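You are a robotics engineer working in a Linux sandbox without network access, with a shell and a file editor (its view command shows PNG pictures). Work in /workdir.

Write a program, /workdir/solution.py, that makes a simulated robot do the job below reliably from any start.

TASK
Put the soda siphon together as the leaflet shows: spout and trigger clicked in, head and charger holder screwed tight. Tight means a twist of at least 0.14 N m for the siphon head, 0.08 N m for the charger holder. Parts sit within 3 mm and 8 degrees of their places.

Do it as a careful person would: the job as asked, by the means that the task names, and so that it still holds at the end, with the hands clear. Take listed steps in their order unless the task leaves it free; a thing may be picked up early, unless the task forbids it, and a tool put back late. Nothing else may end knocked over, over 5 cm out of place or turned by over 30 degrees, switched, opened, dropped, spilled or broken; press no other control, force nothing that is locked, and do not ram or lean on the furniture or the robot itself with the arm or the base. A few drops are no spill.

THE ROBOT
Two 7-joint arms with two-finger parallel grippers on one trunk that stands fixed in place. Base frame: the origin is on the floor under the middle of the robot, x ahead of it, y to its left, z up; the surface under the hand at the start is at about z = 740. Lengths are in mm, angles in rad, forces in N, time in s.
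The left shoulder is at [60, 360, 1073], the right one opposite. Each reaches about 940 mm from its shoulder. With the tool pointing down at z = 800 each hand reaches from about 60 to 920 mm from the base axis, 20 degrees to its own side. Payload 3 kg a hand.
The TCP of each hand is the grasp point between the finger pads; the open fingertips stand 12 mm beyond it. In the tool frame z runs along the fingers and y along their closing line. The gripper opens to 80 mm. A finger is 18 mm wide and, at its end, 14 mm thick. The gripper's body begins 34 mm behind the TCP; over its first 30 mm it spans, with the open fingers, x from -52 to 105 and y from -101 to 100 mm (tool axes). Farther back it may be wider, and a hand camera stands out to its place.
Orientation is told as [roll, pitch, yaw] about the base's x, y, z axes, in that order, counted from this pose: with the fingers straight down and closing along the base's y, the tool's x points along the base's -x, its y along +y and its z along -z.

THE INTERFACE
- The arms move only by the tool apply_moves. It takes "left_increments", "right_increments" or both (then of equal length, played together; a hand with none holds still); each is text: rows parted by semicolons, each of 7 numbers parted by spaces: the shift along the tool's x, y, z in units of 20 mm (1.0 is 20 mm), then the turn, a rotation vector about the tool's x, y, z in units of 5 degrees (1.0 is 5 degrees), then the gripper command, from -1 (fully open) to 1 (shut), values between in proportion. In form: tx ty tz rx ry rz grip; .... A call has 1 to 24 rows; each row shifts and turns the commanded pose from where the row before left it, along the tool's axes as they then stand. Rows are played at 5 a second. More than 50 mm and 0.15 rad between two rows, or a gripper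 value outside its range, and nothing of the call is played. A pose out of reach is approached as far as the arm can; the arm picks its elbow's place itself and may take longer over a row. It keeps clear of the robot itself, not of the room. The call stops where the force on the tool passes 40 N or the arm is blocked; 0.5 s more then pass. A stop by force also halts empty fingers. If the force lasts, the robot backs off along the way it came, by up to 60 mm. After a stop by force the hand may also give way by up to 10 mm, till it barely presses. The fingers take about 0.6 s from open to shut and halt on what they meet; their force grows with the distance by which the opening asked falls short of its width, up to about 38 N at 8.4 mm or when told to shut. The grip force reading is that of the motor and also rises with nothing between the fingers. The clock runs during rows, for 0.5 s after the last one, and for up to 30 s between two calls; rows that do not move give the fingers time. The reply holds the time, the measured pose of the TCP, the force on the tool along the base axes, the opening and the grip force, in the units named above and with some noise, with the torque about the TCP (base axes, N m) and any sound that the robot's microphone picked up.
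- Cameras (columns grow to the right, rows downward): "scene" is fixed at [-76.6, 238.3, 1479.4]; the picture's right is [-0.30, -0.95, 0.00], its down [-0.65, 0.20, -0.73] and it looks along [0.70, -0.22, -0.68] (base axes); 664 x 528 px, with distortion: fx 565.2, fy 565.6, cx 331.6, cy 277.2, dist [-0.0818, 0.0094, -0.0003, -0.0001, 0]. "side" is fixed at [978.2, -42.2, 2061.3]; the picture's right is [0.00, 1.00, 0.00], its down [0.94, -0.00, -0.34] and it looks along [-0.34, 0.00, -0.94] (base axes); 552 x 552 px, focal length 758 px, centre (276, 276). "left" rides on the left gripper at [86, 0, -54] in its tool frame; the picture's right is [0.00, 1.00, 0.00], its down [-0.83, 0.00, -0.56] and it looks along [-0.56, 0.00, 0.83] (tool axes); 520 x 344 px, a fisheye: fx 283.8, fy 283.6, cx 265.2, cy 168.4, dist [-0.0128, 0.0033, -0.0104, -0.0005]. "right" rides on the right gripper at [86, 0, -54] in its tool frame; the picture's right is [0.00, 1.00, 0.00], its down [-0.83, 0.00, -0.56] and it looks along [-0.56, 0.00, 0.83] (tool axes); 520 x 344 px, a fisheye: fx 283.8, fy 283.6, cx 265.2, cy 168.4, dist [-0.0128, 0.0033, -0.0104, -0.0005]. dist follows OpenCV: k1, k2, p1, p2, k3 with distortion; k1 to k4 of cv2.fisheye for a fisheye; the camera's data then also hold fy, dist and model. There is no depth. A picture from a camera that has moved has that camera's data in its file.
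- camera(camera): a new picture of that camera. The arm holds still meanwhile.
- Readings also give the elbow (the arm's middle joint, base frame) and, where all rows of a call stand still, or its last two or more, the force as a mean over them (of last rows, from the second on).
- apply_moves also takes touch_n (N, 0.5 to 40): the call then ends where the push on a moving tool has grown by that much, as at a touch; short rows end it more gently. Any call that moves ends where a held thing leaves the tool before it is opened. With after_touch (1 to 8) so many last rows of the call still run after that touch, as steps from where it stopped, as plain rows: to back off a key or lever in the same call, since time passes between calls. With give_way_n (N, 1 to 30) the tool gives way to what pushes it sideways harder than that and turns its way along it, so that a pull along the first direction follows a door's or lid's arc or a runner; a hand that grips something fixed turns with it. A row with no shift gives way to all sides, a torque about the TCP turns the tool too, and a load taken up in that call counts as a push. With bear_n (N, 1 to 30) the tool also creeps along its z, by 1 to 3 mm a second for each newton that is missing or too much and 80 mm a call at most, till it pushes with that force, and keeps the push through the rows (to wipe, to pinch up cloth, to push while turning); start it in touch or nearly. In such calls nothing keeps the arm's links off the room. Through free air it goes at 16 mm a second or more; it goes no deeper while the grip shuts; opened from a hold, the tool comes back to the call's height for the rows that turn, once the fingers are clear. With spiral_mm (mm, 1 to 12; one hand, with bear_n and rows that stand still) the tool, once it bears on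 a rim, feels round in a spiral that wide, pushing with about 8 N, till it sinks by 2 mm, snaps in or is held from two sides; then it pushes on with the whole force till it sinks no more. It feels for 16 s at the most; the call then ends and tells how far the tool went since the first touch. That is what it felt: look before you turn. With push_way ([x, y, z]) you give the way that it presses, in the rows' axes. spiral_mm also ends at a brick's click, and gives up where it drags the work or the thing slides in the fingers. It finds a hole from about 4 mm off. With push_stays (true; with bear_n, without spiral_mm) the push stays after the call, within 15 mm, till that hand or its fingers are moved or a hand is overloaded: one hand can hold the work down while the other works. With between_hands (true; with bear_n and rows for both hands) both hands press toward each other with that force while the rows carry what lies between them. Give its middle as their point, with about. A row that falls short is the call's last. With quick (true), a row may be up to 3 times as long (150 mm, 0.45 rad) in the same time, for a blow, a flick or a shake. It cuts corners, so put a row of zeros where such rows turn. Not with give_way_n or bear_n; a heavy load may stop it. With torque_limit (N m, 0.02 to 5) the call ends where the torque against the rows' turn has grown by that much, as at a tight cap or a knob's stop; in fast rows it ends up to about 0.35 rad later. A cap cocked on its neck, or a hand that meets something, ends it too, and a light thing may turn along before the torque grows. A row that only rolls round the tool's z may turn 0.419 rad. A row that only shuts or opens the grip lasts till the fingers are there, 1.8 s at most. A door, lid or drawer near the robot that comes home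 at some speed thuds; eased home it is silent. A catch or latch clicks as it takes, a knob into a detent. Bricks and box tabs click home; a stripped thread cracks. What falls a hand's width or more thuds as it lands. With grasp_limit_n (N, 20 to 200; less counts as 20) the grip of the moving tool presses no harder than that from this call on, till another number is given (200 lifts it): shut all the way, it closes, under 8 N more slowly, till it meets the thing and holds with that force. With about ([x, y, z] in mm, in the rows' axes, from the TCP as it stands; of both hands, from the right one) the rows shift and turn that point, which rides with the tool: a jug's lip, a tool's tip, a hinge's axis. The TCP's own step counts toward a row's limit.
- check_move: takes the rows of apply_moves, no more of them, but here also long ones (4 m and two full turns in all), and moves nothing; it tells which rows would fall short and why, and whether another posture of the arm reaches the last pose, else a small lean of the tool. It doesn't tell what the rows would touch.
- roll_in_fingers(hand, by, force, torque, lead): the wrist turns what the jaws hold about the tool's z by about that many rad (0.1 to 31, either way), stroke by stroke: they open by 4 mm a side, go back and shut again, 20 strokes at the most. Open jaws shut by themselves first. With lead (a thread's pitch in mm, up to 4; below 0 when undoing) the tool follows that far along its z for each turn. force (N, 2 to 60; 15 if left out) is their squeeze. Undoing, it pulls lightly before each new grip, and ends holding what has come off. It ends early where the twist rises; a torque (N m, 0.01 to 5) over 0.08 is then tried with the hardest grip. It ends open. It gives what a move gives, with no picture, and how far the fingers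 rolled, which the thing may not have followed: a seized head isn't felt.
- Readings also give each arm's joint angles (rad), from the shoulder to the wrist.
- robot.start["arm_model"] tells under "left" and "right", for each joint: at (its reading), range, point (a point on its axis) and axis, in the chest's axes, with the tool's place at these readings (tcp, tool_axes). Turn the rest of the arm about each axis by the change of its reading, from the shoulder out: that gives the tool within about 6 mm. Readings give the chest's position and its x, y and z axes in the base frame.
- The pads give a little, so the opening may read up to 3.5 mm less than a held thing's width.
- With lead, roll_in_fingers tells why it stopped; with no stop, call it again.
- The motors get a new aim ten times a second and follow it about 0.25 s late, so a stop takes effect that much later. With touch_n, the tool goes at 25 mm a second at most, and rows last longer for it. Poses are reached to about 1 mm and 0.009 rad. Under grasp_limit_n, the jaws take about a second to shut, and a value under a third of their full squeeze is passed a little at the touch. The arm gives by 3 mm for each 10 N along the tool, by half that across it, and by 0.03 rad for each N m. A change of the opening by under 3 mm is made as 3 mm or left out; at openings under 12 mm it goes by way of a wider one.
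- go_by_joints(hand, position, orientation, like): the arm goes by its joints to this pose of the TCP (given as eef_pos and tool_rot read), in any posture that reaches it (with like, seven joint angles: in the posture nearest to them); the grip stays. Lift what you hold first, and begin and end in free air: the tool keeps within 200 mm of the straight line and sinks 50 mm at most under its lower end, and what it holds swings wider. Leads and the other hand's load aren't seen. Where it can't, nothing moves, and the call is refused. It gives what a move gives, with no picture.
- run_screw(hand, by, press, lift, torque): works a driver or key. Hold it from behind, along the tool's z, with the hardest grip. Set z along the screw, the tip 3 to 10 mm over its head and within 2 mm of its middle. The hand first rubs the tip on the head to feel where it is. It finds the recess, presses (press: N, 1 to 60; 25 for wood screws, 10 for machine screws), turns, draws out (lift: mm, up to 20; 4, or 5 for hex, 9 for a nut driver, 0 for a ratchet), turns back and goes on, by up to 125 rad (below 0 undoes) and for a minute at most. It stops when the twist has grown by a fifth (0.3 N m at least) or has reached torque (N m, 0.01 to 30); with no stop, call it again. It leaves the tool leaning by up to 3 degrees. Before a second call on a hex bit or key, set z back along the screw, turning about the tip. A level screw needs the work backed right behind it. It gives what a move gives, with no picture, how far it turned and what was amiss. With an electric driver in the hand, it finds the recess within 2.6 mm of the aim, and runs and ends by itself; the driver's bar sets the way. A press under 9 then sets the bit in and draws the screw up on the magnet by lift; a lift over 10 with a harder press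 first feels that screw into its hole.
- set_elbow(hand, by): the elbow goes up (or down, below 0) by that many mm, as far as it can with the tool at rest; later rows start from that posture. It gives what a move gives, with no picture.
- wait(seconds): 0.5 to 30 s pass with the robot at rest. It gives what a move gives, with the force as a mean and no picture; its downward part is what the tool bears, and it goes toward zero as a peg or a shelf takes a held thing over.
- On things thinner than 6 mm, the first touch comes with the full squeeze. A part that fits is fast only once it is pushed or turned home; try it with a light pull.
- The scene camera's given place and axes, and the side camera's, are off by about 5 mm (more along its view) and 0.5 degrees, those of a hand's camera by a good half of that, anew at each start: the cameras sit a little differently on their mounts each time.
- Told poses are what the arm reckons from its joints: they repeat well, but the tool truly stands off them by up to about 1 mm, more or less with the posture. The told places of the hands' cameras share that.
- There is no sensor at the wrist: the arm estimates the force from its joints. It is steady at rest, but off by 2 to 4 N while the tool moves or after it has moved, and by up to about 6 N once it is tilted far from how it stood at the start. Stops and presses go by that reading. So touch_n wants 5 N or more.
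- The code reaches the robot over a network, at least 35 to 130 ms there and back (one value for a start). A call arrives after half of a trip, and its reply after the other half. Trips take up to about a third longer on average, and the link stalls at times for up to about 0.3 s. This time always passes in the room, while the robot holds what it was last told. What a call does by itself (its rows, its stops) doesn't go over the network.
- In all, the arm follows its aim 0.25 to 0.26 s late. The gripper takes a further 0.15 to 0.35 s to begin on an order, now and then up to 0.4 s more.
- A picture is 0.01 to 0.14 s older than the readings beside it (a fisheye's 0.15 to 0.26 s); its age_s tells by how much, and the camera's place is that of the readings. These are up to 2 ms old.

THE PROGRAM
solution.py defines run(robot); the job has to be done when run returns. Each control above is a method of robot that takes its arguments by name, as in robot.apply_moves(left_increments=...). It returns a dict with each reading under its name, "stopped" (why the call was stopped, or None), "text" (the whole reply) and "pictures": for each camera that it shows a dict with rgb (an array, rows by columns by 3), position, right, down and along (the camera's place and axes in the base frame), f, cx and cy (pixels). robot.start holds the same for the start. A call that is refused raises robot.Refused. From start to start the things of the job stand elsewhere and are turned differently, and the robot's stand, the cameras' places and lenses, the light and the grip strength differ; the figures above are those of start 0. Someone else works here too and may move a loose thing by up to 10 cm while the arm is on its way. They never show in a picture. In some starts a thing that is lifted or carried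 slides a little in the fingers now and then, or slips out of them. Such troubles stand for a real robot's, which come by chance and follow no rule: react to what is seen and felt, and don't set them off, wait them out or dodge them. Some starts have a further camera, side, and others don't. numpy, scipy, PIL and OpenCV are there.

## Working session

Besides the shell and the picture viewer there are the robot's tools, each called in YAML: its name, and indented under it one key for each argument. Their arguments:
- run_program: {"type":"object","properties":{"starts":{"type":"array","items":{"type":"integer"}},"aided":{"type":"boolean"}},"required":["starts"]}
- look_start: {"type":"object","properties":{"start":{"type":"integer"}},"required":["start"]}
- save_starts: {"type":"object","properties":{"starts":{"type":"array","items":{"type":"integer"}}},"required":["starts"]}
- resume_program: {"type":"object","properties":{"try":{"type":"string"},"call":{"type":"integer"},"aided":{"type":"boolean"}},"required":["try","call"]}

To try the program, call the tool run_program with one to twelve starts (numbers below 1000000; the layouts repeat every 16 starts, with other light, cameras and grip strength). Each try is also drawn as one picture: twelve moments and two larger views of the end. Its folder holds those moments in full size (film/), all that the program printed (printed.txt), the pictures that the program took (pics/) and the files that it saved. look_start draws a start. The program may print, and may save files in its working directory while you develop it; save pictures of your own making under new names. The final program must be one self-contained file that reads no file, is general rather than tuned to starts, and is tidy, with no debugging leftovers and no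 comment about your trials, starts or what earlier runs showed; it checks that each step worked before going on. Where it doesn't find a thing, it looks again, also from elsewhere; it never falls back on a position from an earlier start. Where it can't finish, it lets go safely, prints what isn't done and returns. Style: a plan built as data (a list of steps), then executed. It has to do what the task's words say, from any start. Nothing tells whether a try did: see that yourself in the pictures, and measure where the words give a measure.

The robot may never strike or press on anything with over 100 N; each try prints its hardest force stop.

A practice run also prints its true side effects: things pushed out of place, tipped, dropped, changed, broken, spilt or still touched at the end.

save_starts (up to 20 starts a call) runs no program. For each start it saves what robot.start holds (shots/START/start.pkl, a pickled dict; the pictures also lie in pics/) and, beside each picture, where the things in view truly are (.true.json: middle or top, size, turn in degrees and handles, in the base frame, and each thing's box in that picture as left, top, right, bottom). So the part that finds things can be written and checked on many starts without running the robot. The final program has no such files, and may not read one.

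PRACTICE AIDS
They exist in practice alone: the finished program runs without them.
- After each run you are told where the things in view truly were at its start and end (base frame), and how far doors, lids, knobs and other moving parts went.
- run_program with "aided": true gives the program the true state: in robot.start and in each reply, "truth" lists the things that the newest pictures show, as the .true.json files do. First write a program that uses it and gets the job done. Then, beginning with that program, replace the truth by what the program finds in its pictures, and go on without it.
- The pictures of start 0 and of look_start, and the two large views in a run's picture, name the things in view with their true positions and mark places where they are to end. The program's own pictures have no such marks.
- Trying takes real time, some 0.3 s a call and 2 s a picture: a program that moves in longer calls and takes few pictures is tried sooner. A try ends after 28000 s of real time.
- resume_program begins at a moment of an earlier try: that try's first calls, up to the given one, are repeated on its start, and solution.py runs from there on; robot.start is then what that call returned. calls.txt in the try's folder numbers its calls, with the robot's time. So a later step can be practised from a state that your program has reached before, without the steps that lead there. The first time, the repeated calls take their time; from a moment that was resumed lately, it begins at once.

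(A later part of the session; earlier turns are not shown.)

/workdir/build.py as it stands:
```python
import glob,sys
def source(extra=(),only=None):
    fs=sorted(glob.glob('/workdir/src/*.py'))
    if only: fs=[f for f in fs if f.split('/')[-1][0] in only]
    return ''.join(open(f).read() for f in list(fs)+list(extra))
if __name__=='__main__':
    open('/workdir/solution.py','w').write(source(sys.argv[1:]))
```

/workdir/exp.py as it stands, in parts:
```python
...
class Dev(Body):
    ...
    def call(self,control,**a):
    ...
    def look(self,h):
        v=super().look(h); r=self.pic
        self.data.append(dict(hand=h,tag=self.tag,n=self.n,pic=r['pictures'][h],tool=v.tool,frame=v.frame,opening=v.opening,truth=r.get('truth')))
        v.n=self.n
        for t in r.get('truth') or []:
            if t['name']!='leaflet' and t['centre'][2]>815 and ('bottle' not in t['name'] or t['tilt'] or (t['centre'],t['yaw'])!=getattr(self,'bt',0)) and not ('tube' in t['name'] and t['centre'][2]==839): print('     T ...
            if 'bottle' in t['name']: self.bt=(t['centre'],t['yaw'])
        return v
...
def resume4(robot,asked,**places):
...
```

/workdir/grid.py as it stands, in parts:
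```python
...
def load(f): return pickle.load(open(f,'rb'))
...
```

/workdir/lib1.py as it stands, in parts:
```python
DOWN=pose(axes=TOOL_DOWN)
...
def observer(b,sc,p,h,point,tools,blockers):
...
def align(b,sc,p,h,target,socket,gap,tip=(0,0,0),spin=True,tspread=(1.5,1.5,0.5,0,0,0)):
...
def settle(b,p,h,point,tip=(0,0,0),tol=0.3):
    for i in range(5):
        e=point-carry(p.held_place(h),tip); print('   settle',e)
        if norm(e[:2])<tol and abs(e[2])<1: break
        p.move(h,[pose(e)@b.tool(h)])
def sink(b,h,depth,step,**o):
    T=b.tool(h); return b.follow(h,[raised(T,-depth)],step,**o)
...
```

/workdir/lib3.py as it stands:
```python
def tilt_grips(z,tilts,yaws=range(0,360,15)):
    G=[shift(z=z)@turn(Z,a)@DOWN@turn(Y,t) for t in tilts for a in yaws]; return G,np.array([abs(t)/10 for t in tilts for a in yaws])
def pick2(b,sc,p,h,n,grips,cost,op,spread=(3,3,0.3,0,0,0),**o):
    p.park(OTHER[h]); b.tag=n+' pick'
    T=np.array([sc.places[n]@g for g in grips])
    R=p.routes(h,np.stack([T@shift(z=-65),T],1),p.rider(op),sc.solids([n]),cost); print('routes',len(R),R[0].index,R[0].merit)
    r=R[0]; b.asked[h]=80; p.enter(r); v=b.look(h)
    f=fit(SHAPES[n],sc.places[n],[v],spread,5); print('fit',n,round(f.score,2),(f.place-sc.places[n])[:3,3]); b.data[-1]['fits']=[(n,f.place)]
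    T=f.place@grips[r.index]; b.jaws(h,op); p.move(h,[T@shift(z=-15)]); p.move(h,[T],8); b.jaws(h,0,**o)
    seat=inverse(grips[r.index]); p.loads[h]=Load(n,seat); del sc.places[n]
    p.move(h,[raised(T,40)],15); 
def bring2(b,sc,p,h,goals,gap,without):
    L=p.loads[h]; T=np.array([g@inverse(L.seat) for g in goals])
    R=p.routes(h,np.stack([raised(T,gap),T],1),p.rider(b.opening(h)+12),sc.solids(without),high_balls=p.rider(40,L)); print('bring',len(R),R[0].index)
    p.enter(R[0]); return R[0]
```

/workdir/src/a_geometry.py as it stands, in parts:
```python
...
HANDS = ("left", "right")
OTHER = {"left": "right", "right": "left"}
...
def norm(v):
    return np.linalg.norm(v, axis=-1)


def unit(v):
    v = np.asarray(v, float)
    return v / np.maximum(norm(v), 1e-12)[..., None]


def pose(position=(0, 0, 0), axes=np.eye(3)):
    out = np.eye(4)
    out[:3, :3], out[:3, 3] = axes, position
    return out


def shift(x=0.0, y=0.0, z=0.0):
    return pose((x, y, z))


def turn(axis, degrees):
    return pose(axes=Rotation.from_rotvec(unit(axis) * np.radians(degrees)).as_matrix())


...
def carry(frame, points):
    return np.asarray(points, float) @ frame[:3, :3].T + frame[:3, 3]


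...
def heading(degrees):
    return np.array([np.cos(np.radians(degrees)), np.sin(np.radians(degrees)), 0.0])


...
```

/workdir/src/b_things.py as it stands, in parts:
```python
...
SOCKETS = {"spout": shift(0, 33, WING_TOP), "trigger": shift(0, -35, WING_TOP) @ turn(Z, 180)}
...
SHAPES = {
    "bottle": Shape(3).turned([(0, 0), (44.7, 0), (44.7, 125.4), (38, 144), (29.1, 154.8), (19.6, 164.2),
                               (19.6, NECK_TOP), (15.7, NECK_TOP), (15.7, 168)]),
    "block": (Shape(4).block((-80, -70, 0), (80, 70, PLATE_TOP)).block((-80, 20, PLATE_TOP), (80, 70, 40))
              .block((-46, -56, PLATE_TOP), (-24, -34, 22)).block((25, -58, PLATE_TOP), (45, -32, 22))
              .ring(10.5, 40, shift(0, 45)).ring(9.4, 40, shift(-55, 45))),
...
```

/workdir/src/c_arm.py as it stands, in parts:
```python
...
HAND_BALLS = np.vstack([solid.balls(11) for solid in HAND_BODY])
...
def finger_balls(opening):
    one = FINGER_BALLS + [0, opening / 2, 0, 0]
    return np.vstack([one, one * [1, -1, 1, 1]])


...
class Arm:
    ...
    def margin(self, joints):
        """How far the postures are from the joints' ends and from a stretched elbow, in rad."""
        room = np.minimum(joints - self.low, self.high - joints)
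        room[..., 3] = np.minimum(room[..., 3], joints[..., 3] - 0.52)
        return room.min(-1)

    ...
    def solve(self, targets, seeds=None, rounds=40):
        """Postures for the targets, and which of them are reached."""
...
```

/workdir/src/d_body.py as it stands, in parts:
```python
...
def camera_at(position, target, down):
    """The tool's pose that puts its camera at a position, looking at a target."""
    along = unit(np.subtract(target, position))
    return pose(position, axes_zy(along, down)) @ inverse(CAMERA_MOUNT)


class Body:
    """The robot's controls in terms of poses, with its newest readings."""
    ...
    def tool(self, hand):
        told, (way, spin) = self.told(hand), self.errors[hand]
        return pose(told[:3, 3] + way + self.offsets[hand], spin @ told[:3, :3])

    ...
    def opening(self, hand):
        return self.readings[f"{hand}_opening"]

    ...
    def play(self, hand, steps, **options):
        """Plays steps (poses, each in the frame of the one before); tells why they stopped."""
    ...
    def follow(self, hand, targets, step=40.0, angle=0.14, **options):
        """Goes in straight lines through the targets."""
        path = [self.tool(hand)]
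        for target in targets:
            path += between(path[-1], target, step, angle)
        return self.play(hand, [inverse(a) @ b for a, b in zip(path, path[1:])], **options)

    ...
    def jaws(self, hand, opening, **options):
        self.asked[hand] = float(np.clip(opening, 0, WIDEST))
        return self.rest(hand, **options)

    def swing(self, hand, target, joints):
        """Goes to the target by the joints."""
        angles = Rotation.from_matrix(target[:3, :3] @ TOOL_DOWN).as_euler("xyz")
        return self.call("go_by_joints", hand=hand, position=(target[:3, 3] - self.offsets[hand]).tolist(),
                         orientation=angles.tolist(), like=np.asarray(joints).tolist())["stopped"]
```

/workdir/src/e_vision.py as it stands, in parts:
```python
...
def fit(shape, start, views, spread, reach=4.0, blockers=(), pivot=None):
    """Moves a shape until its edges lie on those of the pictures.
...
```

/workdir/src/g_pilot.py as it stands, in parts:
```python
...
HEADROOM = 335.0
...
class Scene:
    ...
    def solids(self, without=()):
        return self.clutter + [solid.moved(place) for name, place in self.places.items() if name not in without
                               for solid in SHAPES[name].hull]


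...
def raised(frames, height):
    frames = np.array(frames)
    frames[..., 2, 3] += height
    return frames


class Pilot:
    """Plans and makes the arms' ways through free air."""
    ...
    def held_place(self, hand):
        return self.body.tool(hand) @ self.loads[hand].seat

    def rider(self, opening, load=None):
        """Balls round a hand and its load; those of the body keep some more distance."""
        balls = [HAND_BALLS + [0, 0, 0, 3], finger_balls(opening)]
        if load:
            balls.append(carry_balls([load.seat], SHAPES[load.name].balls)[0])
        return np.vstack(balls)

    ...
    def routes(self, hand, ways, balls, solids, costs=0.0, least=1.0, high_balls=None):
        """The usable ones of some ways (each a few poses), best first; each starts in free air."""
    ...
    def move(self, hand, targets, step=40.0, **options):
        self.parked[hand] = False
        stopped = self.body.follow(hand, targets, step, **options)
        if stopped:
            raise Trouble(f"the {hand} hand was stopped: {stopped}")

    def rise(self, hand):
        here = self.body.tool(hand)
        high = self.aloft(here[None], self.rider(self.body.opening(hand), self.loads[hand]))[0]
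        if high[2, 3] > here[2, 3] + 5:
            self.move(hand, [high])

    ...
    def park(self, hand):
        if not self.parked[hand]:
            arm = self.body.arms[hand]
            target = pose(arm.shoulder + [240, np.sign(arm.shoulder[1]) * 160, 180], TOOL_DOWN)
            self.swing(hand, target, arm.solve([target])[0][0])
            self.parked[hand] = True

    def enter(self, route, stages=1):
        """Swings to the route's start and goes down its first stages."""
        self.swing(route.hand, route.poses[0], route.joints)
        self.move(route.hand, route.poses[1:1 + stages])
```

```bash
cd /workdir && sed -n 384,392p runs/013_start4/calls.txt; cat > e3.py <<'E'
def run(robot):
    B=pose((415.3,-46.3,740)); H=B@shift(z=165.2)@turn(Z,-47)
    b,sc,p=resume4(robot,{'right':20,'left':35},bottle=B,head=H,spout=H@SOCKETS['spout'],trigger=H@SOCKETS['trigger'],charger=H@shift(z=46)); h='left'; o='right'
    p.parked={'left':False,'right':True}
    for n in ('sleeve','seal','tube'): del sc.places[n]
    spins=lambda G:[G@turn(Z,a) for a in range(0,360,15)]
    try:
        def lying(c,yaw): 
            a=heading(yaw); return pose(np.array([c[0],c[1],755.3])-37.5*a,np.column_stack([-Z,np.cross(a,-Z),a]))
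        for i in range(3):
            c=carry(sc.places['holder'],(0,0,37.5)); T=camera_at(c+[0,0,330],c,X); p.swing(h,T,b.arms[h].solve([T])[0][0]); b.jaws(h,80); v=b.look(h)
            t=[t for t in b.pic['truth'] if t['name']=='charger holder'][0]; print(t)
            F=[fit(SHAPES['holder'],lying(t['centre'],a),[v],(3,3,0.3,0,0,8),5) for a in range(0,360,15)]; f=max(F,key=lambda f:f.score); print(f.score,f.place)
            moved=norm(f.place[:3,3]-sc.places['holder'][:3,3]); sc.places['holder']=f.place
            G=[shift(z=60)@pose(axes=np.column_stack([-Z,np.cross(X,-Z),X]))@turn(Y,t) for t in (45,35,25)]
            pick2(b,sc,p,h,'holder',G,np.array([0,1,2.]),50,spread=(3,3,0.3,0,0,4))
            if b.opening(h)>20: break
            p.loads[h]=None; sc.places['holder']=f.place
        H=sc.places['head']; top=sc.places['charger'][2,3]+65-H[2,3]
        r=bring2(b,sc,p,h,spins(H@shift(z=48)),top+7-48,['charger'])
        ob=observer(b,sc,p,h,carry(H,(0,0,top-5)),r.poses[1:],sc.solids(['head','bottle','charger']))
        g=align(b,sc,p,h,'head',shift(z=top),7,tspread=(1.5,1.5,0.5,0,0,3))
        settle(b,p,h,g[:3,3]+2*Z,tol=0.9); st=sink(b,h,top-58,8,touch_n=5); settle(b,p,h,carry(sc.places['head'],(0,0,58)),tol=0.5); b.look(o); sink(b,h,20,2,touch_n=5); b.look(o); print('depth',(p.held_place(h)-sc.places['head'])[:3,3])
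        P=p.held_place(h); b.jaws(h,50); p.loads[h]=None; p.move(h,[b.tool(h)@shift(z=-50)],15); b.look(o); b.look(h)
        P=pose(np.r_[sc.places['head'][:2,3],P[2,3]]); sc.places['holder']=P
        T=np.array([P@shift(z=62)@turn(Z,a)@DOWN for a in range(0,360,15)]); J,ok=b.arms[h].solve(T); p.move(o,[ob.poses[1]])
        r=p.routes(h,np.stack([raised(T,40),T],1),p.rider(50),sc.solids(['holder']),np.abs(J[:,6]-1.5)*3)[0]; p.enter(r,2); b.jaws(h,0)
        def tr():
            r=b.call('camera',camera=o); T={t['name']:t for t in r['truth']}
            a,c=T['charger holder'],T['siphon bottle']; print('   T holder',a['centre'],a['yaw'],a['tilt'],a['foot_top_z'],'bottle',c['centre'],c['yaw'],c['tilt'],'rel',(a['yaw']-c['yaw'])%360,T.get('soda charger',{}).get('foot_top_z')); return c['yaw']
        tr()
        for k in range(7):
            st=b.play(h,[turn(Z,22.5)]*12,bear_n=15,torque_limit=0.25); y=tr()
            if st: break
            b.jaws(h,45); b.play(h,[shift(z=-8)@turn(Z,-22.5)]+[turn(Z,-22.5)]*11); b.jaws(h,0)
        for k in range(3): b.play(h,[turn(Z,2)]*3,bear_n=22); tr()
        b.jaws(h,60); sink(b,h,-80,40); b.look(o); b.look(h)
    finally:
        pickle.dump(b.data,open('data.pkl','wb'))
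E
python3 build.py s4.py exp.py lib1.py lib2.py lib3.py e3.py && python3 -c "import solution"
```

```text
384 485.6 s apply_moves
385 486.7 s apply_moves
386 489.9 s go_by_joints
387 491.2 s apply_moves
388 493.2 s go_by_joints
389 495.4 s apply_moves
390 496.4 s wait
391 496.4 s camera
392 497.6 s apply_moves
```

resume_program:
  try: "013_start4"
  call: 386
  aided: true

```text
start 4: the program crashed; ended at 573 s after 67 calls; force stops 0; side effects: none; picture: runs/014_start4/film.png
truly, at the start (base frame, mm): siphon bottle middle [413.0, -42.0, 830.0], turned -35.0 degrees; white filler sleeve middle [516.0, 91.0, 771.0], turned 86.0 degrees; orange seal middle [299.0, 49.0, 744.0], turned 80.0 degrees; dip tube middle [609.0, 35.0, 839.0], turned 178.0 degrees; soda charger middle [815.0, 106.0, 772.0], turned 34.0 degrees; siphon head middle [406.0, 98.0, 768.0], turned 180.0 degrees; steel spout middle [571.0, 134.0, 746.0], turned 84.0 degrees; red trigger middle [654.0, -41.0, 747.0], turned 61.0 degrees; charger holder middle [252.0, 120.0, 755.0], turned 22.0 degrees; leaflet middle [716.0, -207.0, 873.0], turned -177.0 degrees; leaflet middle [500.0, -441.0, 873.0], turned 0.0 degrees; drying block middle [666.0, 78.0, 760.0], turned 178.0 degrees
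truly, at the end (base frame, mm): siphon bottle middle [417.0, -46.0, 830.0], turned -83.0 degrees; soda charger middle [417.0, -46.0, 983.0], turned -14.0 degrees; siphon head middle [415.0, -47.0, 933.0], turned 132.0 degrees; steel spout middle [455.0, -11.0, 950.0], turned 132.0 degrees; red trigger middle [377.0, -82.0, 954.0], turned 132.0 degrees; charger holder middle [417.0, -46.0, 990.0], turned -3.0 degrees; leaflet middle [500.0, -441.0, 873.0], turned 0.0 degrees; drying block middle [666.0, 78.0, 760.0], turned 178.0 degrees; leaflet middle [716.0, -207.0, 873.0], turned -177.0 degrees
1.4, 3.6, -1.5] M [-0.1, 0.48, 0.33] op 49.9 0.0 q7 -2.29  
     | left hand out of reach, approached as far as the arm can: row 2 (row 2: the arm is stretched; short by 21.0 mm and 0.0 rad)
60 565 go_by  l p [ 416.9  -46.9 1088.7] r [-0.1 -0.1 30. ] F [-2.8, -1.6, -1.5] M [0.25, -0.3, -0.03] op 49.9 0.0 q7 1.37  
61 566 apply  l p [ 416.3  -46.9 1016.3] r [-0.1 -0.1 30. ] F [-1.5, 1.7, -1.1] M [-0.11, -0.05, -0.01] op 49.9 0.1 q7 1.38  
62 567 apply  l p [ 416.3  -46.3 1016.1] r [-0.1 -0.1 29.9] F [-1.9, 1.5, -1.0] M [-0.06, -0.24, 0.04] op 29.6 24.7 q7 1.38  
   T holder [417.0, -46.0, 991.0] -92.0 0 [954.0, 1029.0] bottle [417.0, -46.0, 830.0] -83.0 0 rel 351.0 [951.0, 1016.0]
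64 571 apply {'bear_n': 15, 'torque_limit': 0.25} l p [ 418.   -46.8 1014.2] r [  0.2   0.3 120. ] F [-0.7, 4.6, 14.1] M [-0.29, 0.11, -0.05] op 29.6 24.0 q7 -3.33  
   T holder [417.0, -47.0, 990.0] -3.0 0 [952.0, 1028.0] bottle [417.0, -46.0, 830.0] -83.0 0 rel 80.0 [951.0, 1016.0]
66 573 apply  l p [ 418.   -46.5 1014.3] r [  0.2   0.3 120.1] F [-0.7, 1.5, -0.9] M [-0.17, -0.14, 0.01] op 44.6 0.1 q7 -3.33  
Traceback (most recent call last):
  File "solution.py", line 435, in call
    reply = getattr(self.robot, control)(**arguments)
Refused: row 1 steps farther than a row can; nothing moved

The above exception was the direct cause of the following exception:

Traceback (most recent call last):
  File "solution.py", line 1058, in run
    b.jaws(h,45); b.play(h,[shift(z=-8)@turn(Z,-22.5)]+[turn(Z,-22.5)]*11); b.jaws(h,0)
                  ~~~~~~^^^^^^^^^^^^^^^^^^^^^^^^^^^^^^^^^^^^^^^^^^^^^^^^^^
  File "solution.py", line 473, in play
    stopped = self.call("apply_moves", **{f"{hand}_increments": text}, **options)["stopped"]
              ~~~~~~~~~^^^^^^^^^^^^^^^^^^^^^^^^^^^^^^^^^^^^^^^^^^^^^^^^^^^^^^^^^^
  File "solution.py", line 871, in call
    r=super().call(control,**a)
  File "solution.py", line 437, in call
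    raise Trouble(f"{control} was refused: {refusal}") from refusal
<run_path>.Trouble: apply_moves was refused: row 1 steps farther than a row can; nothing moved
```

```bash
cd /workdir && grep -v "T siphon head\|T steel\|T red\|T soda" runs/014_start4/printed.txt | cut -c1-150 | sed -n 1,85p | grep -v "^ *settle"; tail -8 runs/014_start4/calls.txt
```

```text
1 490 apply  l p [ 415.   -44.8 1088.6] r [  0.2 -17.1 -49.1] F [-2.2, 0.1, 0.1] M [0.04, -0.26, -0.05] op 35.4 0.0 q7 -0.02  
2 492 go_by  l p [294.2 119.2 992.6] r [-0.1 34.1  0.1] F [0.5, 1.2, -0.1] M [0.0, 0.21, 0.04] op 35.4 0.0 q7 0.46  
3 493 apply  l p [293.8 119.5 992.6] r [ 0.  34.2  0.1] F [-1.5, 1.2, -0.4] M [-0.03, 0.0, 0.03] op 80.0 0.1 q7 0.46  
     T siphon bottle [417.0, -46.0, 830.0] -83.0 0 [740.0, 920.0]
{'name': 'charger holder', 'centre': [252.0, 120.0, 755.0], 'size': [30.0, 30.0, 75.0], 'yaw': 22.0, 'tilt': 90, 'foot_top_z': [740.0, 770.0]}
0.8429239907012631 [[  0.    -0.37   0.93 217.15]
 [  0.     0.93   0.37 106.07]
 [ -1.     0.     0.   755.26]
 [  0.     0.     0.     1.  ]]
routes 3 0 3.58351893845611
6 496 apply  l p [ 293.4  119.6 1089. ] r [-0.1 34.   0.1] F [-0.7, 0.2, -1.6] M [0.08, 0.11, -0.03] op 80.0 0.1 q7 0.53  
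7 497 go_by  l p [ 316.2  145.1 1089. ] r [ 0.  45.1 22.1] F [-0.3, 0.4, 0.3] M [-0.05, -0.02, 0.14] op 80.0 0.0 q7 0.67  
8 499 apply  l p [315.6 145.8 801.5] r [-0.1 44.9 21.6] F [-0.9, 1.2, -2.2] M [0.03, 0.19, 0.14] op 80.0 0.1 q7 0.26  
fit holder 0.09 [ 1.    0.62 -0.02]
11 502 apply  l p [314.8 145.9 801.5] r [-0.1 44.8 21.6] F [-1.5, 1.7, -1.8] M [0.0, 0.21, 0.18] op 49.9 0.0 q7 0.26  
12 503 apply  l p [283.5 132.7 765.6] r [ 0.4 45.1 21.4] F [0.4, 2.0, -1.0] M [0.05, 0.32, 0.25] op 49.9 0.1 q7 0.21  
13 504 apply  l p [274.2 128.2 755.7] r [-0.2 44.8 21.5] F [0.7, 0.6, -1.1] M [0.15, 0.34, 0.04] op 49.9 0.1 q7 0.18  
14 505 apply  l p [274.3 128.3 755.8] r [-0.2 44.8 21.5] F [0.6, 0.6, -1.2] M [0.14, 0.34, 0.04] op 0.0 19.0 q7 0.18  
15 506 apply  l p [274.  128.4 795.5] r [-0.2 45.  21.3] F [0.0, 0.5, -2.9] M [0.05, 0.23, -0.03] op 0.0 19.0 q7 0.25  
16 508 apply  l p [ 275.7  128.7 1088.7] r [-0.2 44.9 21.4] F [-0.5, 0.3, -1.8] M [0.0, 0.23, -0.03] op 0.0 18.4 q7 0.72  
17 510 go_by  l p [292.7 119.6 992. ] r [-0.1 34.5 -0.1] F [-0.7, 3.0, -2.1] M [-0.22, 0.23, 0.32] op 0.0 18.6 q7 0.45  
18 511 apply  l p [292.6 119.8 991.8] r [ 0.  34.4  0. ] F [-1.0, 1.9, -1.6] M [-0.1, 0.11, 0.24] op 80.0 0.1 q7 0.45  
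{'name': 'charger holder', 'centre': [303.0, 62.0, 755.0], 'size': [30.0, 30.0, 75.0], 'yaw': -108.0, 'tilt': 90, 'foot_top_z': [737.0, 773.0]}
0.7216937383676425 [[  0.    -0.31  -0.95 338.08]
 [  0.    -0.95   0.31  50.49]
 [ -1.     0.     0.   755.23]
 [  0.     0.     0.     1.  ]]
routes 2 2 0.08517985676985029
21 514 apply  l p [ 292.7  118.9 1089.7] r [-0.1 34.3  0. ] F [-0.5, 1.1, -1.2] M [-0.13, 0.21, 0.0] op 80.0 0.1 q7 0.53  
22 518 go_by  l p [ 255.1   77.  1089. ] r [ -0.1  25.  162. ] F [-1.4, 0.7, -0.3] M [0.03, -0.17, -0.12] op 80.0 0.0 q7 -2.0  
23 520 apply  l p [255.3  76.7 814.3] r [  0.1  25.1 161.7] F [-1.5, 0.6, -1.6] M [0.04, -0.21, 0.01] op 80.0 0.0 q7 -0.62  
fit holder 0.75 [ 0.08 -0.02 -0.04]
26 522 apply  l p [255.3  77.3 814.6] r [  0.   25.1 161.7] F [-1.8, 1.0, -1.2] M [0.0, -0.24, -0.01] op 49.9 0.0 q7 -0.62  
27 523 apply  l p [275.5  72.1 768.6] r [  0.1  25.1 161.7] F [-1.0, 2.1, -0.7] M [-0.2, -0.18, -0.11] op 49.9 0.0 q7 -0.37  
28 524 apply  l p [280.6  69.  755. ] r [  0.   25.1 161.7] F [0.4, 1.1, -0.3] M [-0.11, -0.04, 0.01] op 49.9 0.0 q7 -0.33  
29 525 apply  l p [280.9  69.  755.1] r [  0.   25.1 161.7] F [1.0, 0.6, -0.4] M [-0.07, -0.03, -0.03] op 29.0 23.8 q7 -0.33  
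30 526 apply  l p [280.7  69.  795.2] r [  0.   25.1 161.7] F [-1.8, 0.6, -0.6] M [0.02, -0.19, -0.06] op 29.0 23.6 q7 -0.53  
bring 10 14
31 529 apply  l p [ 280.5   68.2 1090.6] r [ -0.2  25.1 161.9] F [-0.9, 0.7, -1.4] M [0.02, -0.18, -0.05] op 29.0 23.8 q7 -2.05  
32 532 go_by  l p [ 415.4  -46.9 1151.9] r [ -0.2 -65.  163.3] F [1.7, 3.5, -3.2] M [-0.1, 0.5, 0.29] op 29.0 23.3 q7 -2.48  
33 533 apply  l p [ 415.2  -46.2 1082.8] r [ -0.1 -65.  163.2] F [1.5, 1.5, -1.4] M [0.04, 0.3, 0.2] op 29.0 24.2 q7 -2.59  
observer 15 0.85 [ 415.3  -220.31 1089.96] 7.193778392153287
34 537 go_by  r p [ 415.3 -279.9 1112. ] r [  0.  -43.6  90.1] F [2.1, 0.9, 2.8] M [-0.34, 0.06, 0.2] op 20.3 0.1 q7 -1.94  
35 538 apply  r p [ 414.2 -220.3 1090.6] r [ -0.2 -44.   90.2] F [1.4, 0.4, 0.8] M [-0.15, 0.06, 0.0] op 20.3 0.0 q7 -1.91  
     T charger holder [415.0, -47.0, 1059.0] -92.0 1 [1021.0, 1097.0]
     T charger holder [415.0, -47.0, 1059.0] -92.0 1 [1021.0, 1097.0]
held 0.67 254 [ 1.1   0.13 -0.58] [ 0.15 -0.38 -0.31] target 0.45 [ 1.54 -0.15 -0.04] [ 0.    0.   -0.25]
err [ 0.69 -0.67  0.92] [ 0.41  0.36 -0.  ]
40 541 apply  l p [ 416.6  -46.6 1079.1] r [ -0.2 -64.9 163.3] F [0.1, 3.3, 0.4] M [-0.22, 0.13, 0.44] op 29.0 24.2 q7 -2.59  
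41 544 apply {'touch_n': 5} l p [ 416.   -47.2 1025.8] r [ -0.2 -64.9 163.3] F [2.4, 2.0, -0.2] M [-0.07, 0.34, 0.37] op 29.0 23.6 q7 -2.66  
42 544 apply  l p [ 416.7  -46.2 1023.7] r [ -0.2 -64.9 163.4] F [1.7, 1.6, -1.6] M [0.03, 0.46, 0.34] op 29.0 23.8 q7 -2.66  
43 545 apply  l p [ 416.7  -46.2 1023.9] r [ -0.2 -64.9 163.3] F [1.6, 1.9, -1.5] M [0.02, 0.45, 0.36] op 29.0 24.1 q7 -2.66  
44 546 apply  l p [ 415.2  -46.6 1023.9] r [ -0.2 -64.9 163.3] F [1.7, 2.8, -0.7] M [0.03, 0.33, 0.25] op 29.0 23.8 q7 -2.66  
45 547 apply  l p [ 416.1  -47.4 1024. ] r [ -0.2 -64.9 163.3] F [0.8, 1.9, -1.0] M [-0.02, 0.32, 0.18] op 29.0 24.3 q7 -2.66  
46 547 apply  l p [ 416.7  -46.2 1024.2] r [ -0.2 -64.9 163.3] F [0.3, 1.5, -1.6] M [-0.03, 0.18, 0.1] op 29.0 23.9 q7 -2.66  
     T charger holder [417.0, -47.0, 1000.0] -92.0 0 [963.0, 1038.0]
49 550 apply {'touch_n': 5} l p [ 416.6  -45.8 1015.1] r [  0.  -64.9 163.1] F [0.3, 2.1, -1.1] M [0.05, 0.33, 0.17] op 29.0 24.0 q7 -2.67 STOP stoppe
     T siphon bottle [416.0, -46.0, 830.0] -83.0 0 [740.0, 920.0]
     T charger holder [416.0, -46.0, 991.0] -92.0 0 [954.0, 1029.0]
depth [ 0.29  0.7  49.18]
52 553 apply  l p [ 416.5  -45.9 1015.1] r [  0.  -64.9 163.1] F [0.6, 1.7, -1.4] M [0.11, 0.34, 0.21] op 49.9 0.0 q7 -2.67  
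53 554 apply  l p [ 460.   -59.6 1036.4] r [ -0.1 -64.7 163.2] F [0.7, 1.4, 0.5] M [-0.09, 0.18, 0.08] op 49.9 0.0 q7 -2.56  
     T siphon bottle [416.0, -45.0, 830.0] -83.0 0 [740.0, 920.0]
     T charger holder [416.0, -45.0, 991.0] -92.0 0 [953.0, 1028.0]
     T charger holder [416.0, -45.0, 991.0] -92.0 0 [953.0, 1028.0]
58 557 apply  r p [ 415.  -280.5 1090. ] r [ -0.2 -43.9  90. ] F [0.1, 1.1, 3.0] M [-0.46, -0.03, -0.03] op 20.3 0.1 q7 -1.98  
59 559 apply  l p [ 459.5  -57.8 1093. ] r [ -0.4 -64.8 163.4] F [1.4, 3.6, -1.5] M [-0.1, 0.48, 0.33] op 49.9 0.0 q7 -2.29  
     | left hand out of reach, approached as far as the arm can: row 2 (row 2: the arm is stretched; short by 21.0 mm and 0.0 rad)
60 565 go_by  l p [ 416.9  -46.9 1088.7] r [-0.1 -0.1 30. ] F [-2.8, -1.6, -1.5] M [0.25, -0.3, -0.03] op 49.9 0.0 q7 1.37  
61 566 apply  l p [ 416.3  -46.9 1016.3] r [-0.1 -0.1 30. ] F [-1.5, 1.7, -1.1] M [-0.11, -0.05, -0.01] op 49.9 0.1 q7 1.38  
62 567 apply  l p [ 416.3  -46.3 1016.1] r [-0.1 -0.1 29.9] F [-1.9, 1.5, -1.0] M [-0.06, -0.24, 0.04] op 29.6 24.7 q7 1.38  
   T holder [417.0, -46.0, 991.0] -92.0 0 [954.0, 1029.0] bottle [417.0, -46.0, 830.0] -83.0 0 rel 351.0 [951.0, 1016.0]
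64 571 apply {'bear_n': 15, 'torque_limit': 0.25} l p [ 418.   -46.8 1014.2] r [  0.2   0.3 120. ] F [-0.7, 4.6, 14.1] M [-0.29, 0.11, -0.05] op 29.6 
   T holder [417.0, -47.0, 990.0] -3.0 0 [952.0, 1028.0] bottle [417.0, -46.0, 830.0] -83.0 0 rel 80.0 [951.0, 1016.0]
66 573 apply  l p [ 418.   -46.5 1014.3] r [  0.2   0.3 120.1] F [-0.7, 1.5, -0.9] M [-0.17, -0.14, 0.01] op 44.6 0.1 q7 -3.33  
Traceback (most recent call last):
  File "solution.py", line 435, in call
    reply = getattr(self.robot, control)(**arguments)
445 559.0 s apply_moves
446 564.6 s go_by_joints
447 565.6 s apply_moves
448 567.2 s apply_moves
449 567.3 s camera
450 571.1 s apply_moves
451 571.1 s camera
452 572.7 s apply_moves
```

```bash
cd /workdir && cat > e4.py <<'E'
def run(robot):
    B=pose((415.3,-46.3,740)); H=B@shift(z=165.2)@turn(Z,-47)
    b,sc,p=resume4(robot,{'right':20,'left':45},bottle=B,head=H,spout=H@SOCKETS['spout'],trigger=H@SOCKETS['trigger'],charger=H@shift(z=46)); h='left'; o='right'
    try:
        def tr():
            r=b.call('camera',camera=o); T={t['name']:t for t in r['truth']}
            a,c,d=T['charger holder'],T['siphon bottle'],T['siphon head']; print('   T holder',a['centre'],a['yaw'],a['tilt'],a['foot_top_z'],'bottle',c['centre'],c['yaw'],c['tilt'],'rel',(a['yaw']-d['yaw'])%360,'head-bottle',(d['yaw']-c['yaw'])%360,T.get('soda charger',{}).get('foot_top_z')); return c['yaw']
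        y0=tr()
        for k in range(7):
            b.play(h,[turn(Z,-22.5)]*12); b.follow(h,[pose((417,-46.3,1016),b.tool(h)[:3,:3])]); b.jaws(h,0)
            st=b.play(h,[turn(Z,22.5)]*12,bear_n=15,torque_limit=0.25); y=tr()
            if st or abs(y-y0)>15: break
            b.jaws(h,45)
        for f in (15,22,22,28,28): b.play(h,[turn(Z,2)]*3,bear_n=f); tr()
        b.jaws(h,60); sink(b,h,-80,40); b.look(o); b.look(h)
    finally:
        pickle.dump(b.data,open('data.pkl','wb'))
E
python3 build.py s4.py exp.py lib1.py lib2.py lib3.py e4.py && python3 -c "import solution"
```

```text
(no output)
```

resume_program:
  try: "014_start4"
  call: 452
  aided: true

```text
start 4: the program ran to its end; ended at 619 s after 34 calls; force stops 0; side effects: none; picture: runs/015_start4/film.png
truly, at the start (base frame, mm): siphon bottle middle [413.0, -42.0, 830.0], turned -35.0 degrees; white filler sleeve middle [516.0, 91.0, 771.0], turned 86.0 degrees; orange seal middle [299.0, 49.0, 744.0], turned 80.0 degrees; dip tube middle [609.0, 35.0, 839.0], turned 178.0 degrees; soda charger middle [815.0, 106.0, 772.0], turned 34.0 degrees; siphon head middle [406.0, 98.0, 768.0], turned 180.0 degrees; steel spout middle [571.0, 134.0, 746.0], turned 84.0 degrees; red trigger middle [654.0, -41.0, 747.0], turned 61.0 degrees; charger holder middle [252.0, 120.0, 755.0], turned 22.0 degrees; leaflet middle [716.0, -207.0, 873.0], turned -177.0 degrees; leaflet middle [500.0, -441.0, 873.0], turned 0.0 degrees; drying block middle [666.0, 78.0, 760.0], turned 178.0 degrees
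truly, at the end (base frame, mm): siphon bottle middle [419.0, -50.0, 830.0], turned -97.0 degrees; soda charger middle [419.0, -51.0, 983.0], turned -29.0 degrees; siphon head middle [417.0, -51.0, 933.0], turned 118.0 degrees; steel spout middle [465.0, -26.0, 950.0], turned 118.0 degrees; red trigger middle [371.0, -76.0, 954.0], turned 118.0 degrees; charger holder middle [419.0, -50.0, 986.0], turned -107.0 degrees; leaflet middle [500.0, -441.0, 873.0], turned 0.0 degrees; leaflet middle [716.0, -207.0, 873.0], turned -177.0 degrees; drying block middle [666.0, 78.0, 760.0], turned 178.0 degrees
0, 987.0] -80.0 0 [949.0, 1024.0] bottle [418.0, -46.0, 830.0] -80.0 0 rel 144.0 head-bottle 216.0 [951.0, 1016.0]
19 609 apply {'bear_n': 15} l p [ 420.2  -47.1 1013.3] r [ -0.1   0.6 129. ] F [-1.2, 4.5, 15.1] M [-0.21, 0.01, 0.02] op 29.4 24.1 q7 -3.16  
   T holder [420.0, -47.0, 987.0] -85.0 0 [949.0, 1024.0] bottle [420.0, -47.0, 830.0] -83.0 0 rel 142.0 head-bottle 216.0 [951.0, 1016.0]
21 610 apply {'bear_n': 22} l p [ 420.6  -47.6 1011.7] r [ -0.2   0.9 123.1] F [-0.6, 4.3, 19.2] M [-0.27, -0.12, 0.32] op 29.4 24.1 q7 -3.27  
   T holder [420.0, -47.0, 986.0] -90.0 0 [949.0, 1024.0] bottle [420.0, -47.0, 830.0] -84.0 0 rel 138.0 head-bottle 216.0 [951.0, 1016.0]
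23 612 apply {'bear_n': 22} l p [ 420.6  -48.4 1011.2] r [ -0.2   0.9 117.3] F [1.6, 2.3, 22.1] M [-0.12, 0.08, 0.28] op 29.4 24.4 q7 -3.37  
   T holder [420.0, -48.0, 986.0] -95.0 0 [949.0, 1024.0] bottle [421.0, -48.0, 830.0] -86.0 0 rel 135.0 head-bottle 216.0 [951.0, 1016.0]
25 613 apply {'bear_n': 28} l p [ 419.6  -50.  1011.1] r [ -0.2   0.9 111.3] F [1.0, 1.5, 27.6] M [-0.32, 0.38, 0.37] op 29.4 23.9 q7 -3.47  
   T holder [419.0, -50.0, 986.0] -101.0 0 [949.0, 1024.0] bottle [420.0, -50.0, 830.0] -92.0 0 rel 135.0 head-bottle 216.0 [951.0, 1016.0]
27 614 apply {'bear_n': 28} l p [ 419.2  -49.7 1011. ] r [ -0.2   0.9 105.4] F [-2.7, 0.3, 28.9] M [-0.23, 0.17, 0.51] op 29.4 24.0 q7 -3.57  
   T holder [419.0, -49.0, 986.0] -107.0 0 [949.0, 1024.0] bottle [419.0, -50.0, 830.0] -97.0 0 rel 135.0 head-bottle 215.0 [951.0, 1016.0]
29 616 apply  l p [ 418.8  -50.5 1011.3] r [ -0.1   0.9 105.4] F [-0.7, 1.4, 0.9] M [-0.17, -0.04, 0.12] op 60.5 0.1 q7 -3.57  
30 617 apply  l p [ 418.7  -47.5 1076. ] r [ -0.2   0.2 104.9] F [0.1, 0.1, -2.2] M [0.03, 0.0, -0.15] op 60.5 0.0 q7 -3.61  
     T siphon bottle [419.0, -50.0, 830.0] -97.0 0 [740.0, 920.0]
     T soda charger [419.0, -51.0, 983.0] -29.0 0 [951.0, 1016.0]
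     T siphon head [417.0, -51.0, 933.0] 118.0 0 [905.0, 961.0]
     T steel spout [465.0, -26.0, 950.0] 118.0 0 [935.0, 965.0]
     T red trigger [371.0, -76.0, 954.0] 118.0 0 [935.0, 974.0]
     T charger holder [419.0, -50.0, 986.0] -107.0 0 [949.0, 1024.0]
     T soda charger [419.0, -51.0, 983.0] -29.0 0 [951.0, 1016.0]
     T siphon head [417.0, -51.0, 933.0] 118.0 0 [905.0, 961.0]
     T steel spout [465.0, -26.0, 950.0] 118.0 0 [935.0, 965.0]
     T red trigger [371.0, -76.0, 954.0] 118.0 0 [935.0, 974.0]
     T charger holder [419.0, -50.0, 986.0] -107.0 0 [949.0, 1024.0]
```

```bash
cd /workdir && cut -c1-170 runs/015_start4/printed.txt | sed -n 1,22p; ls runs/015_start4/pics | tail -3
```

```text
   T holder [417.0, -46.0, 990.0] -3.0 0 [952.0, 1027.0] bottle [417.0, -46.0, 830.0] -83.0 0 rel 225.0 head-bottle 215.0 [951.0, 1016.0]
2 576 apply  l p [ 416.6  -47.  1006. ] r [ 0.3 -0.1 30.4] F [-0.8, 2.0, -1.8] M [-0.26, -0.08, 0.05] op 44.6 0.0 q7 1.4  
3 576 apply  l p [ 417.2  -45.7 1016. ] r [ 0.2 -0.1 29.9] F [-0.5, 3.8, -2.3] M [-0.27, -0.16, -0.01] op 44.6 0.0 q7 1.38  
4 578 apply  l p [ 417.2  -45.6 1016. ] r [ 0.2 -0.1 29.9] F [-0.3, 3.8, -2.4] M [-0.37, -0.18, 0.0] op 29.4 24.3 q7 1.38  
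5 582 apply {'bear_n': 15, 'torque_limit': 0.25} l p [ 417.5  -46.3 1014. ] r [  0.1   0.5 120.1] F [-2.7, 3.5, 14.7] M [-0.07, -0.05, 0.0] op 29.4 23.9 q7 -3.33  
   T holder [417.0, -47.0, 989.0] 87.0 0 [951.0, 1026.0] bottle [417.0, -46.0, 830.0] -83.0 0 rel 315.0 head-bottle 215.0 [951.0, 1016.0]
7 584 apply  l p [ 417.4  -46.2 1014.1] r [  0.1   0.4 120.1] F [-1.8, 1.3, -0.6] M [-0.04, -0.16, 0.14] op 45.4 0.1 q7 -3.33  
8 586 apply  l p [ 416.7  -45.9 1006.3] r [ 0.  -0.1 30.3] F [-0.5, 0.3, 0.4] M [-0.02, -0.1, 0.06] op 45.4 0.0 q7 1.4  
9 587 apply  l p [ 417.3  -46.4 1015.7] r [ 0.  -0.1 29.8] F [0.7, 1.0, -0.8] M [-0.09, 0.1, -0.12] op 45.4 0.1 q7 1.38  
10 589 apply  l p [ 417.5  -46.3 1015.8] r [ 0.  -0.1 29.8] F [0.2, 2.2, -0.3] M [-0.15, 0.14, -0.11] op 29.4 24.1 q7 1.38  
11 595 apply {'bear_n': 15, 'torque_limit': 0.25} l p [ 418.   -46.5 1013.9] r [  0.    0.4 119.9] F [-3.0, 3.6, 11.8] M [-0.08, -0.19, 0.14] op 29.4 24.2 q7 -3.32  
   T holder [418.0, -47.0, 988.0] 176.0 0 [950.0, 1025.0] bottle [417.0, -46.0, 830.0] -84.0 0 rel 44.0 head-bottle 216.0 [951.0, 1016.0]
13 597 apply  l p [ 418.1  -46.5 1013.9] r [  0.    0.3 119.9] F [-1.7, 0.6, -0.2] M [-0.03, -0.19, 0.13] op 45.4 0.0 q7 -3.33  
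14 600 apply  l p [ 417.2  -46.3 1006. ] r [ 0.4  0.1 30.5] F [0.1, 0.8, -1.1] M [-0.05, 0.05, 0.02] op 45.4 0.0 q7 1.4  
15 600 apply  l p [ 417.2  -46.2 1015.1] r [ 0.3  0.1 30. ] F [-0.9, -0.5, 0.4] M [0.07, -0.15, -0.1] op 45.4 0.0 q7 1.39  
16 602 apply  l p [ 417.1  -46.1 1015.1] r [ 0.3  0.1 30. ] F [-0.8, 0.1, 0.6] M [0.02, -0.19, -0.1] op 29.4 24.0 q7 1.39  
17 608 apply {'bear_n': 15, 'torque_limit': 0.25} l p [ 418.7  -45.8 1013.7] r [ -0.1   0.1 134.8] F [0.0, 1.8, 0.2] M [-0.05, -0.04, 0.07] op 29.4 23.7 q7 -3.06 STOP sto
   T holder [418.0, -46.0, 987.0] -80.0 0 [949.0, 1024.0] bottle [418.0, -46.0, 830.0] -80.0 0 rel 144.0 head-bottle 216.0 [951.0, 1016.0]
19 609 apply {'bear_n': 15} l p [ 420.2  -47.1 1013.3] r [ -0.1   0.6 129. ] F [-1.2, 4.5, 15.1] M [-0.21, 0.01, 0.02] op 29.4 24.1 q7 -3.16  
   T holder [420.0, -47.0, 987.0] -85.0 0 [949.0, 1024.0] bottle [420.0, -47.0, 830.0] -83.0 0 rel 142.0 head-bottle 216.0 [951.0, 1016.0]
21 610 apply {'bear_n': 22} l p [ 420.6  -47.6 1011.7] r [ -0.2   0.9 123.1] F [-0.6, 4.3, 19.2] M [-0.27, -0.12, 0.32] op 29.4 24.1 q7 -3.27  
   T holder [420.0, -47.0, 986.0] -90.0 0 [949.0, 1024.0] bottle [420.0, -47.0, 830.0] -84.0 0 rel 138.0 head-bottle 216.0 [951.0, 1016.0]
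541_right.png
543_left.json
543_left.png
```

View /workdir/runs/015_start4/film.png

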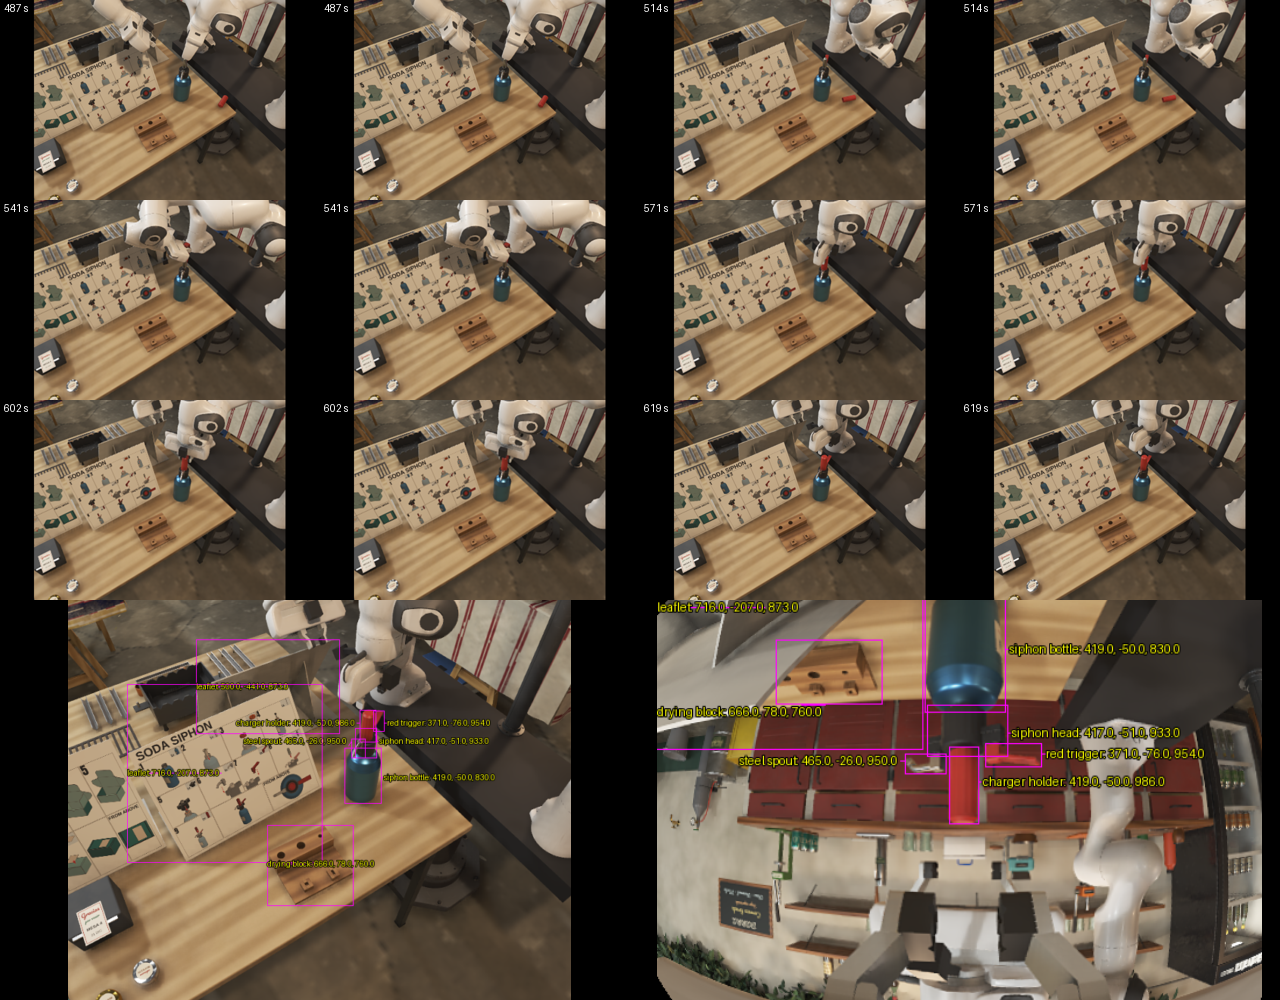

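```bash
cd /workdir
cat > sv.py <<'E'
# (x of the spot looked at, heading of the view, lean from straight down), for the left hand; mirrored for the right
SURVEY = [(350, 0, 10), (560, 0, 35), (820, -15, 38), (760, -70, 22), (560, -90, 35), (360, -130, 28), (480, 180, 25),
          (420, 95, 25), (720, 50, 25)]
def survey_tools(arm, y, table):
    side=np.sign(arm.shoulder[1]); out=[]
    for x,az,lean in SURVEY:
        way=heading(az*side); spot=np.array([x,y,table])
        T=camera_at(spot+400*(Z-way*np.tan(np.radians(lean))),spot,way)
        balls=np.vstack([HAND_BALLS,finger_balls(80)]); T=raised(T,table+HEADROOM-(balls[:,:3]@T[2,:3]-balls[:,3]).min()-T[2,3])
        back=unit((arm.shoulder-T[:3,3])*[1,1,0])
        C=np.array([pose(back*d)@T for d in range(0,500,40)]); J,ok=arm.solve(C); k=np.flatnonzero(ok&(arm.margin(J)>0.1))
        if len(k): out.append((C[k[0]],J[k[0]],k[0]*40))
        else: out.append(None)
    return out
E
python3 - <<'E'
from dev import *
exec(open('sv.py').read())
st=pickle.load(open('shots/4/start.pkl','rb'))
class R: start=st
b=Body(R)
for y in (-290,-100,0,324):
    for h in HANDS:
        print(y,h,[(o[2],round(o[1][6],1)) if o else None for o in survey_tools(b.arms[h],y,740)])
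E
```

```text
-290 left [(np.int64(0), np.float64(1.1)), (np.int64(0), np.float64(1.1)), (np.int64(40), np.float64(0.6)), (np.int64(160), np.float64(-0.5)), (np.int64(0), np.float64(-0.8)), (np.int64(0), np.float64(-1.3)), (np.int64(80), np.float64(-2.2)), (np.int64(40), np.float64(-3.5)), (np.int64(200), np.float64(1.7))]
-290 right [(np.int64(0), np.float64(0.2)), (np.int64(0), np.float64(0.2)), (np.int64(0), np.float64(-0.3)), (np.int64(0), np.float64(-1.1)), (np.int64(0), np.float64(-1.8)), (np.int64(0), np.float64(-2.3)), (np.int64(0), np.float64(-3.0)), (np.int64(0), np.float64(1.9)), (np.int64(0), np.float64(1.0))]
-100 left [(np.int64(0), np.float64(0.8)), (np.int64(0), np.float64(1.0)), (np.int64(0), np.float64(0.4)), (np.int64(40), np.float64(-0.7)), (np.int64(0), np.float64(-1.1)), (np.int64(0), np.float64(-1.4)), (np.int64(0), np.float64(-2.4)), (np.int64(280), np.float64(-3.5)), (np.int64(40), np.float64(1.6))]
-100 right [(np.int64(0), np.float64(0.6)), (np.int64(0), np.float64(0.7)), (np.int64(0), np.float64(0.1)), (np.int64(0), np.float64(-0.9)), (np.int64(0), np.float64(-1.4)), (np.int64(0), np.float64(-1.8)), (np.int64(0), np.float64(-2.6)), (np.int64(160), np.float64(-3.5)), (np.int64(0), np.float64(1.3))]
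0 left [(np.int64(0), np.float64(0.7)), (np.int64(0), np.float64(0.9)), (np.int64(0), np.float64(0.3)), (np.int64(0), np.float64(-0.8)), (np.int64(0), np.float64(-1.3)), (np.int64(0), np.float64(-1.6)), (np.int64(0), np.float64(-2.5)), (np.int64(200), np.float64(-3.5)), (np.int64(0), np.float64(1.5))]
0 right [(np.int64(0), np.float64(0.7)), (np.int64(0), np.float64(0.9)), (np.int64(0), np.float64(0.3)), (np.int64(0), np.float64(-0.8)), (np.int64(0), np.float64(-1.3)), (np.int64(0), np.float64(-1.6)), (np.int64(0), np.float64(-2.5)), (np.int64(200), np.float64(-3.5)), (np.int64(0), np.float64(1.5))]
324 left [(np.int64(0), np.float64(0.1)), (np.int64(0), np.float64(0.1)), (np.int64(0), np.float64(-0.3)), (np.int64(0), np.float64(-1.2)), (np.int64(0), np.float64(-1.9)), (np.int64(0), np.float64(-2.4)), (np.int64(0), np.float64(-3.1)), (np.int64(0), np.float64(1.8)), (np.int64(0), np.float64(1.0))]
324 right [(np.int64(40), np.float64(1.1)), (np.int64(0), np.float64(1.2)), (np.int64(80), np.float64(0.6)), (np.int64(200), np.float64(-0.5)), (np.int64(0), np.float64(-0.8)), (np.int64(0), np.float64(-1.2)), (np.int64(80), np.float64(-2.2)), (np.int64(80), np.float64(-3.5)), (np.int64(200), np.float64(1.7))]
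```

```bash
cd /workdir && sed -i 's/(420, 95, 25), (720, 50, 25)/(420, 70, 25), (720, 35, 25)/' sv.py && cat > e5.py <<'E'
def run(robot):
    b=Dev(robot); sc=Scene(740.0); p=Pilot(b,sc); import builtins; pr=builtins.print; builtins.print=lambda *a,**k:None
    try:
        y=[t for t in robot.start['truth'] if 'bottle' in t['name']][0]['centre'][1]
        b.tag='park'
        for h in HANDS: p.park(h)
        for h in HANDS: b.look(h)
        b.tag='survey'
        for h in HANDS:
            p.park(OTHER[h])
            for o in survey_tools(b.arms[h],y,740):
                if o:
                    try: p.parked[h]=False; st=b.swing(h,o[0],o[1])
                    except Trouble as e: pr(e); continue
                    if st: pr(st)
                    b.look(h)
        p.park(h)
    finally:
        b.data[0]['truth']=b.data[0]['truth']+robot.start['truth']
        pickle.dump(b.data,open('data.pkl','wb'))
E
python3 build.py exp.py sv.py e5.py && python3 -c "import solution"
```

```text
(no output)
```

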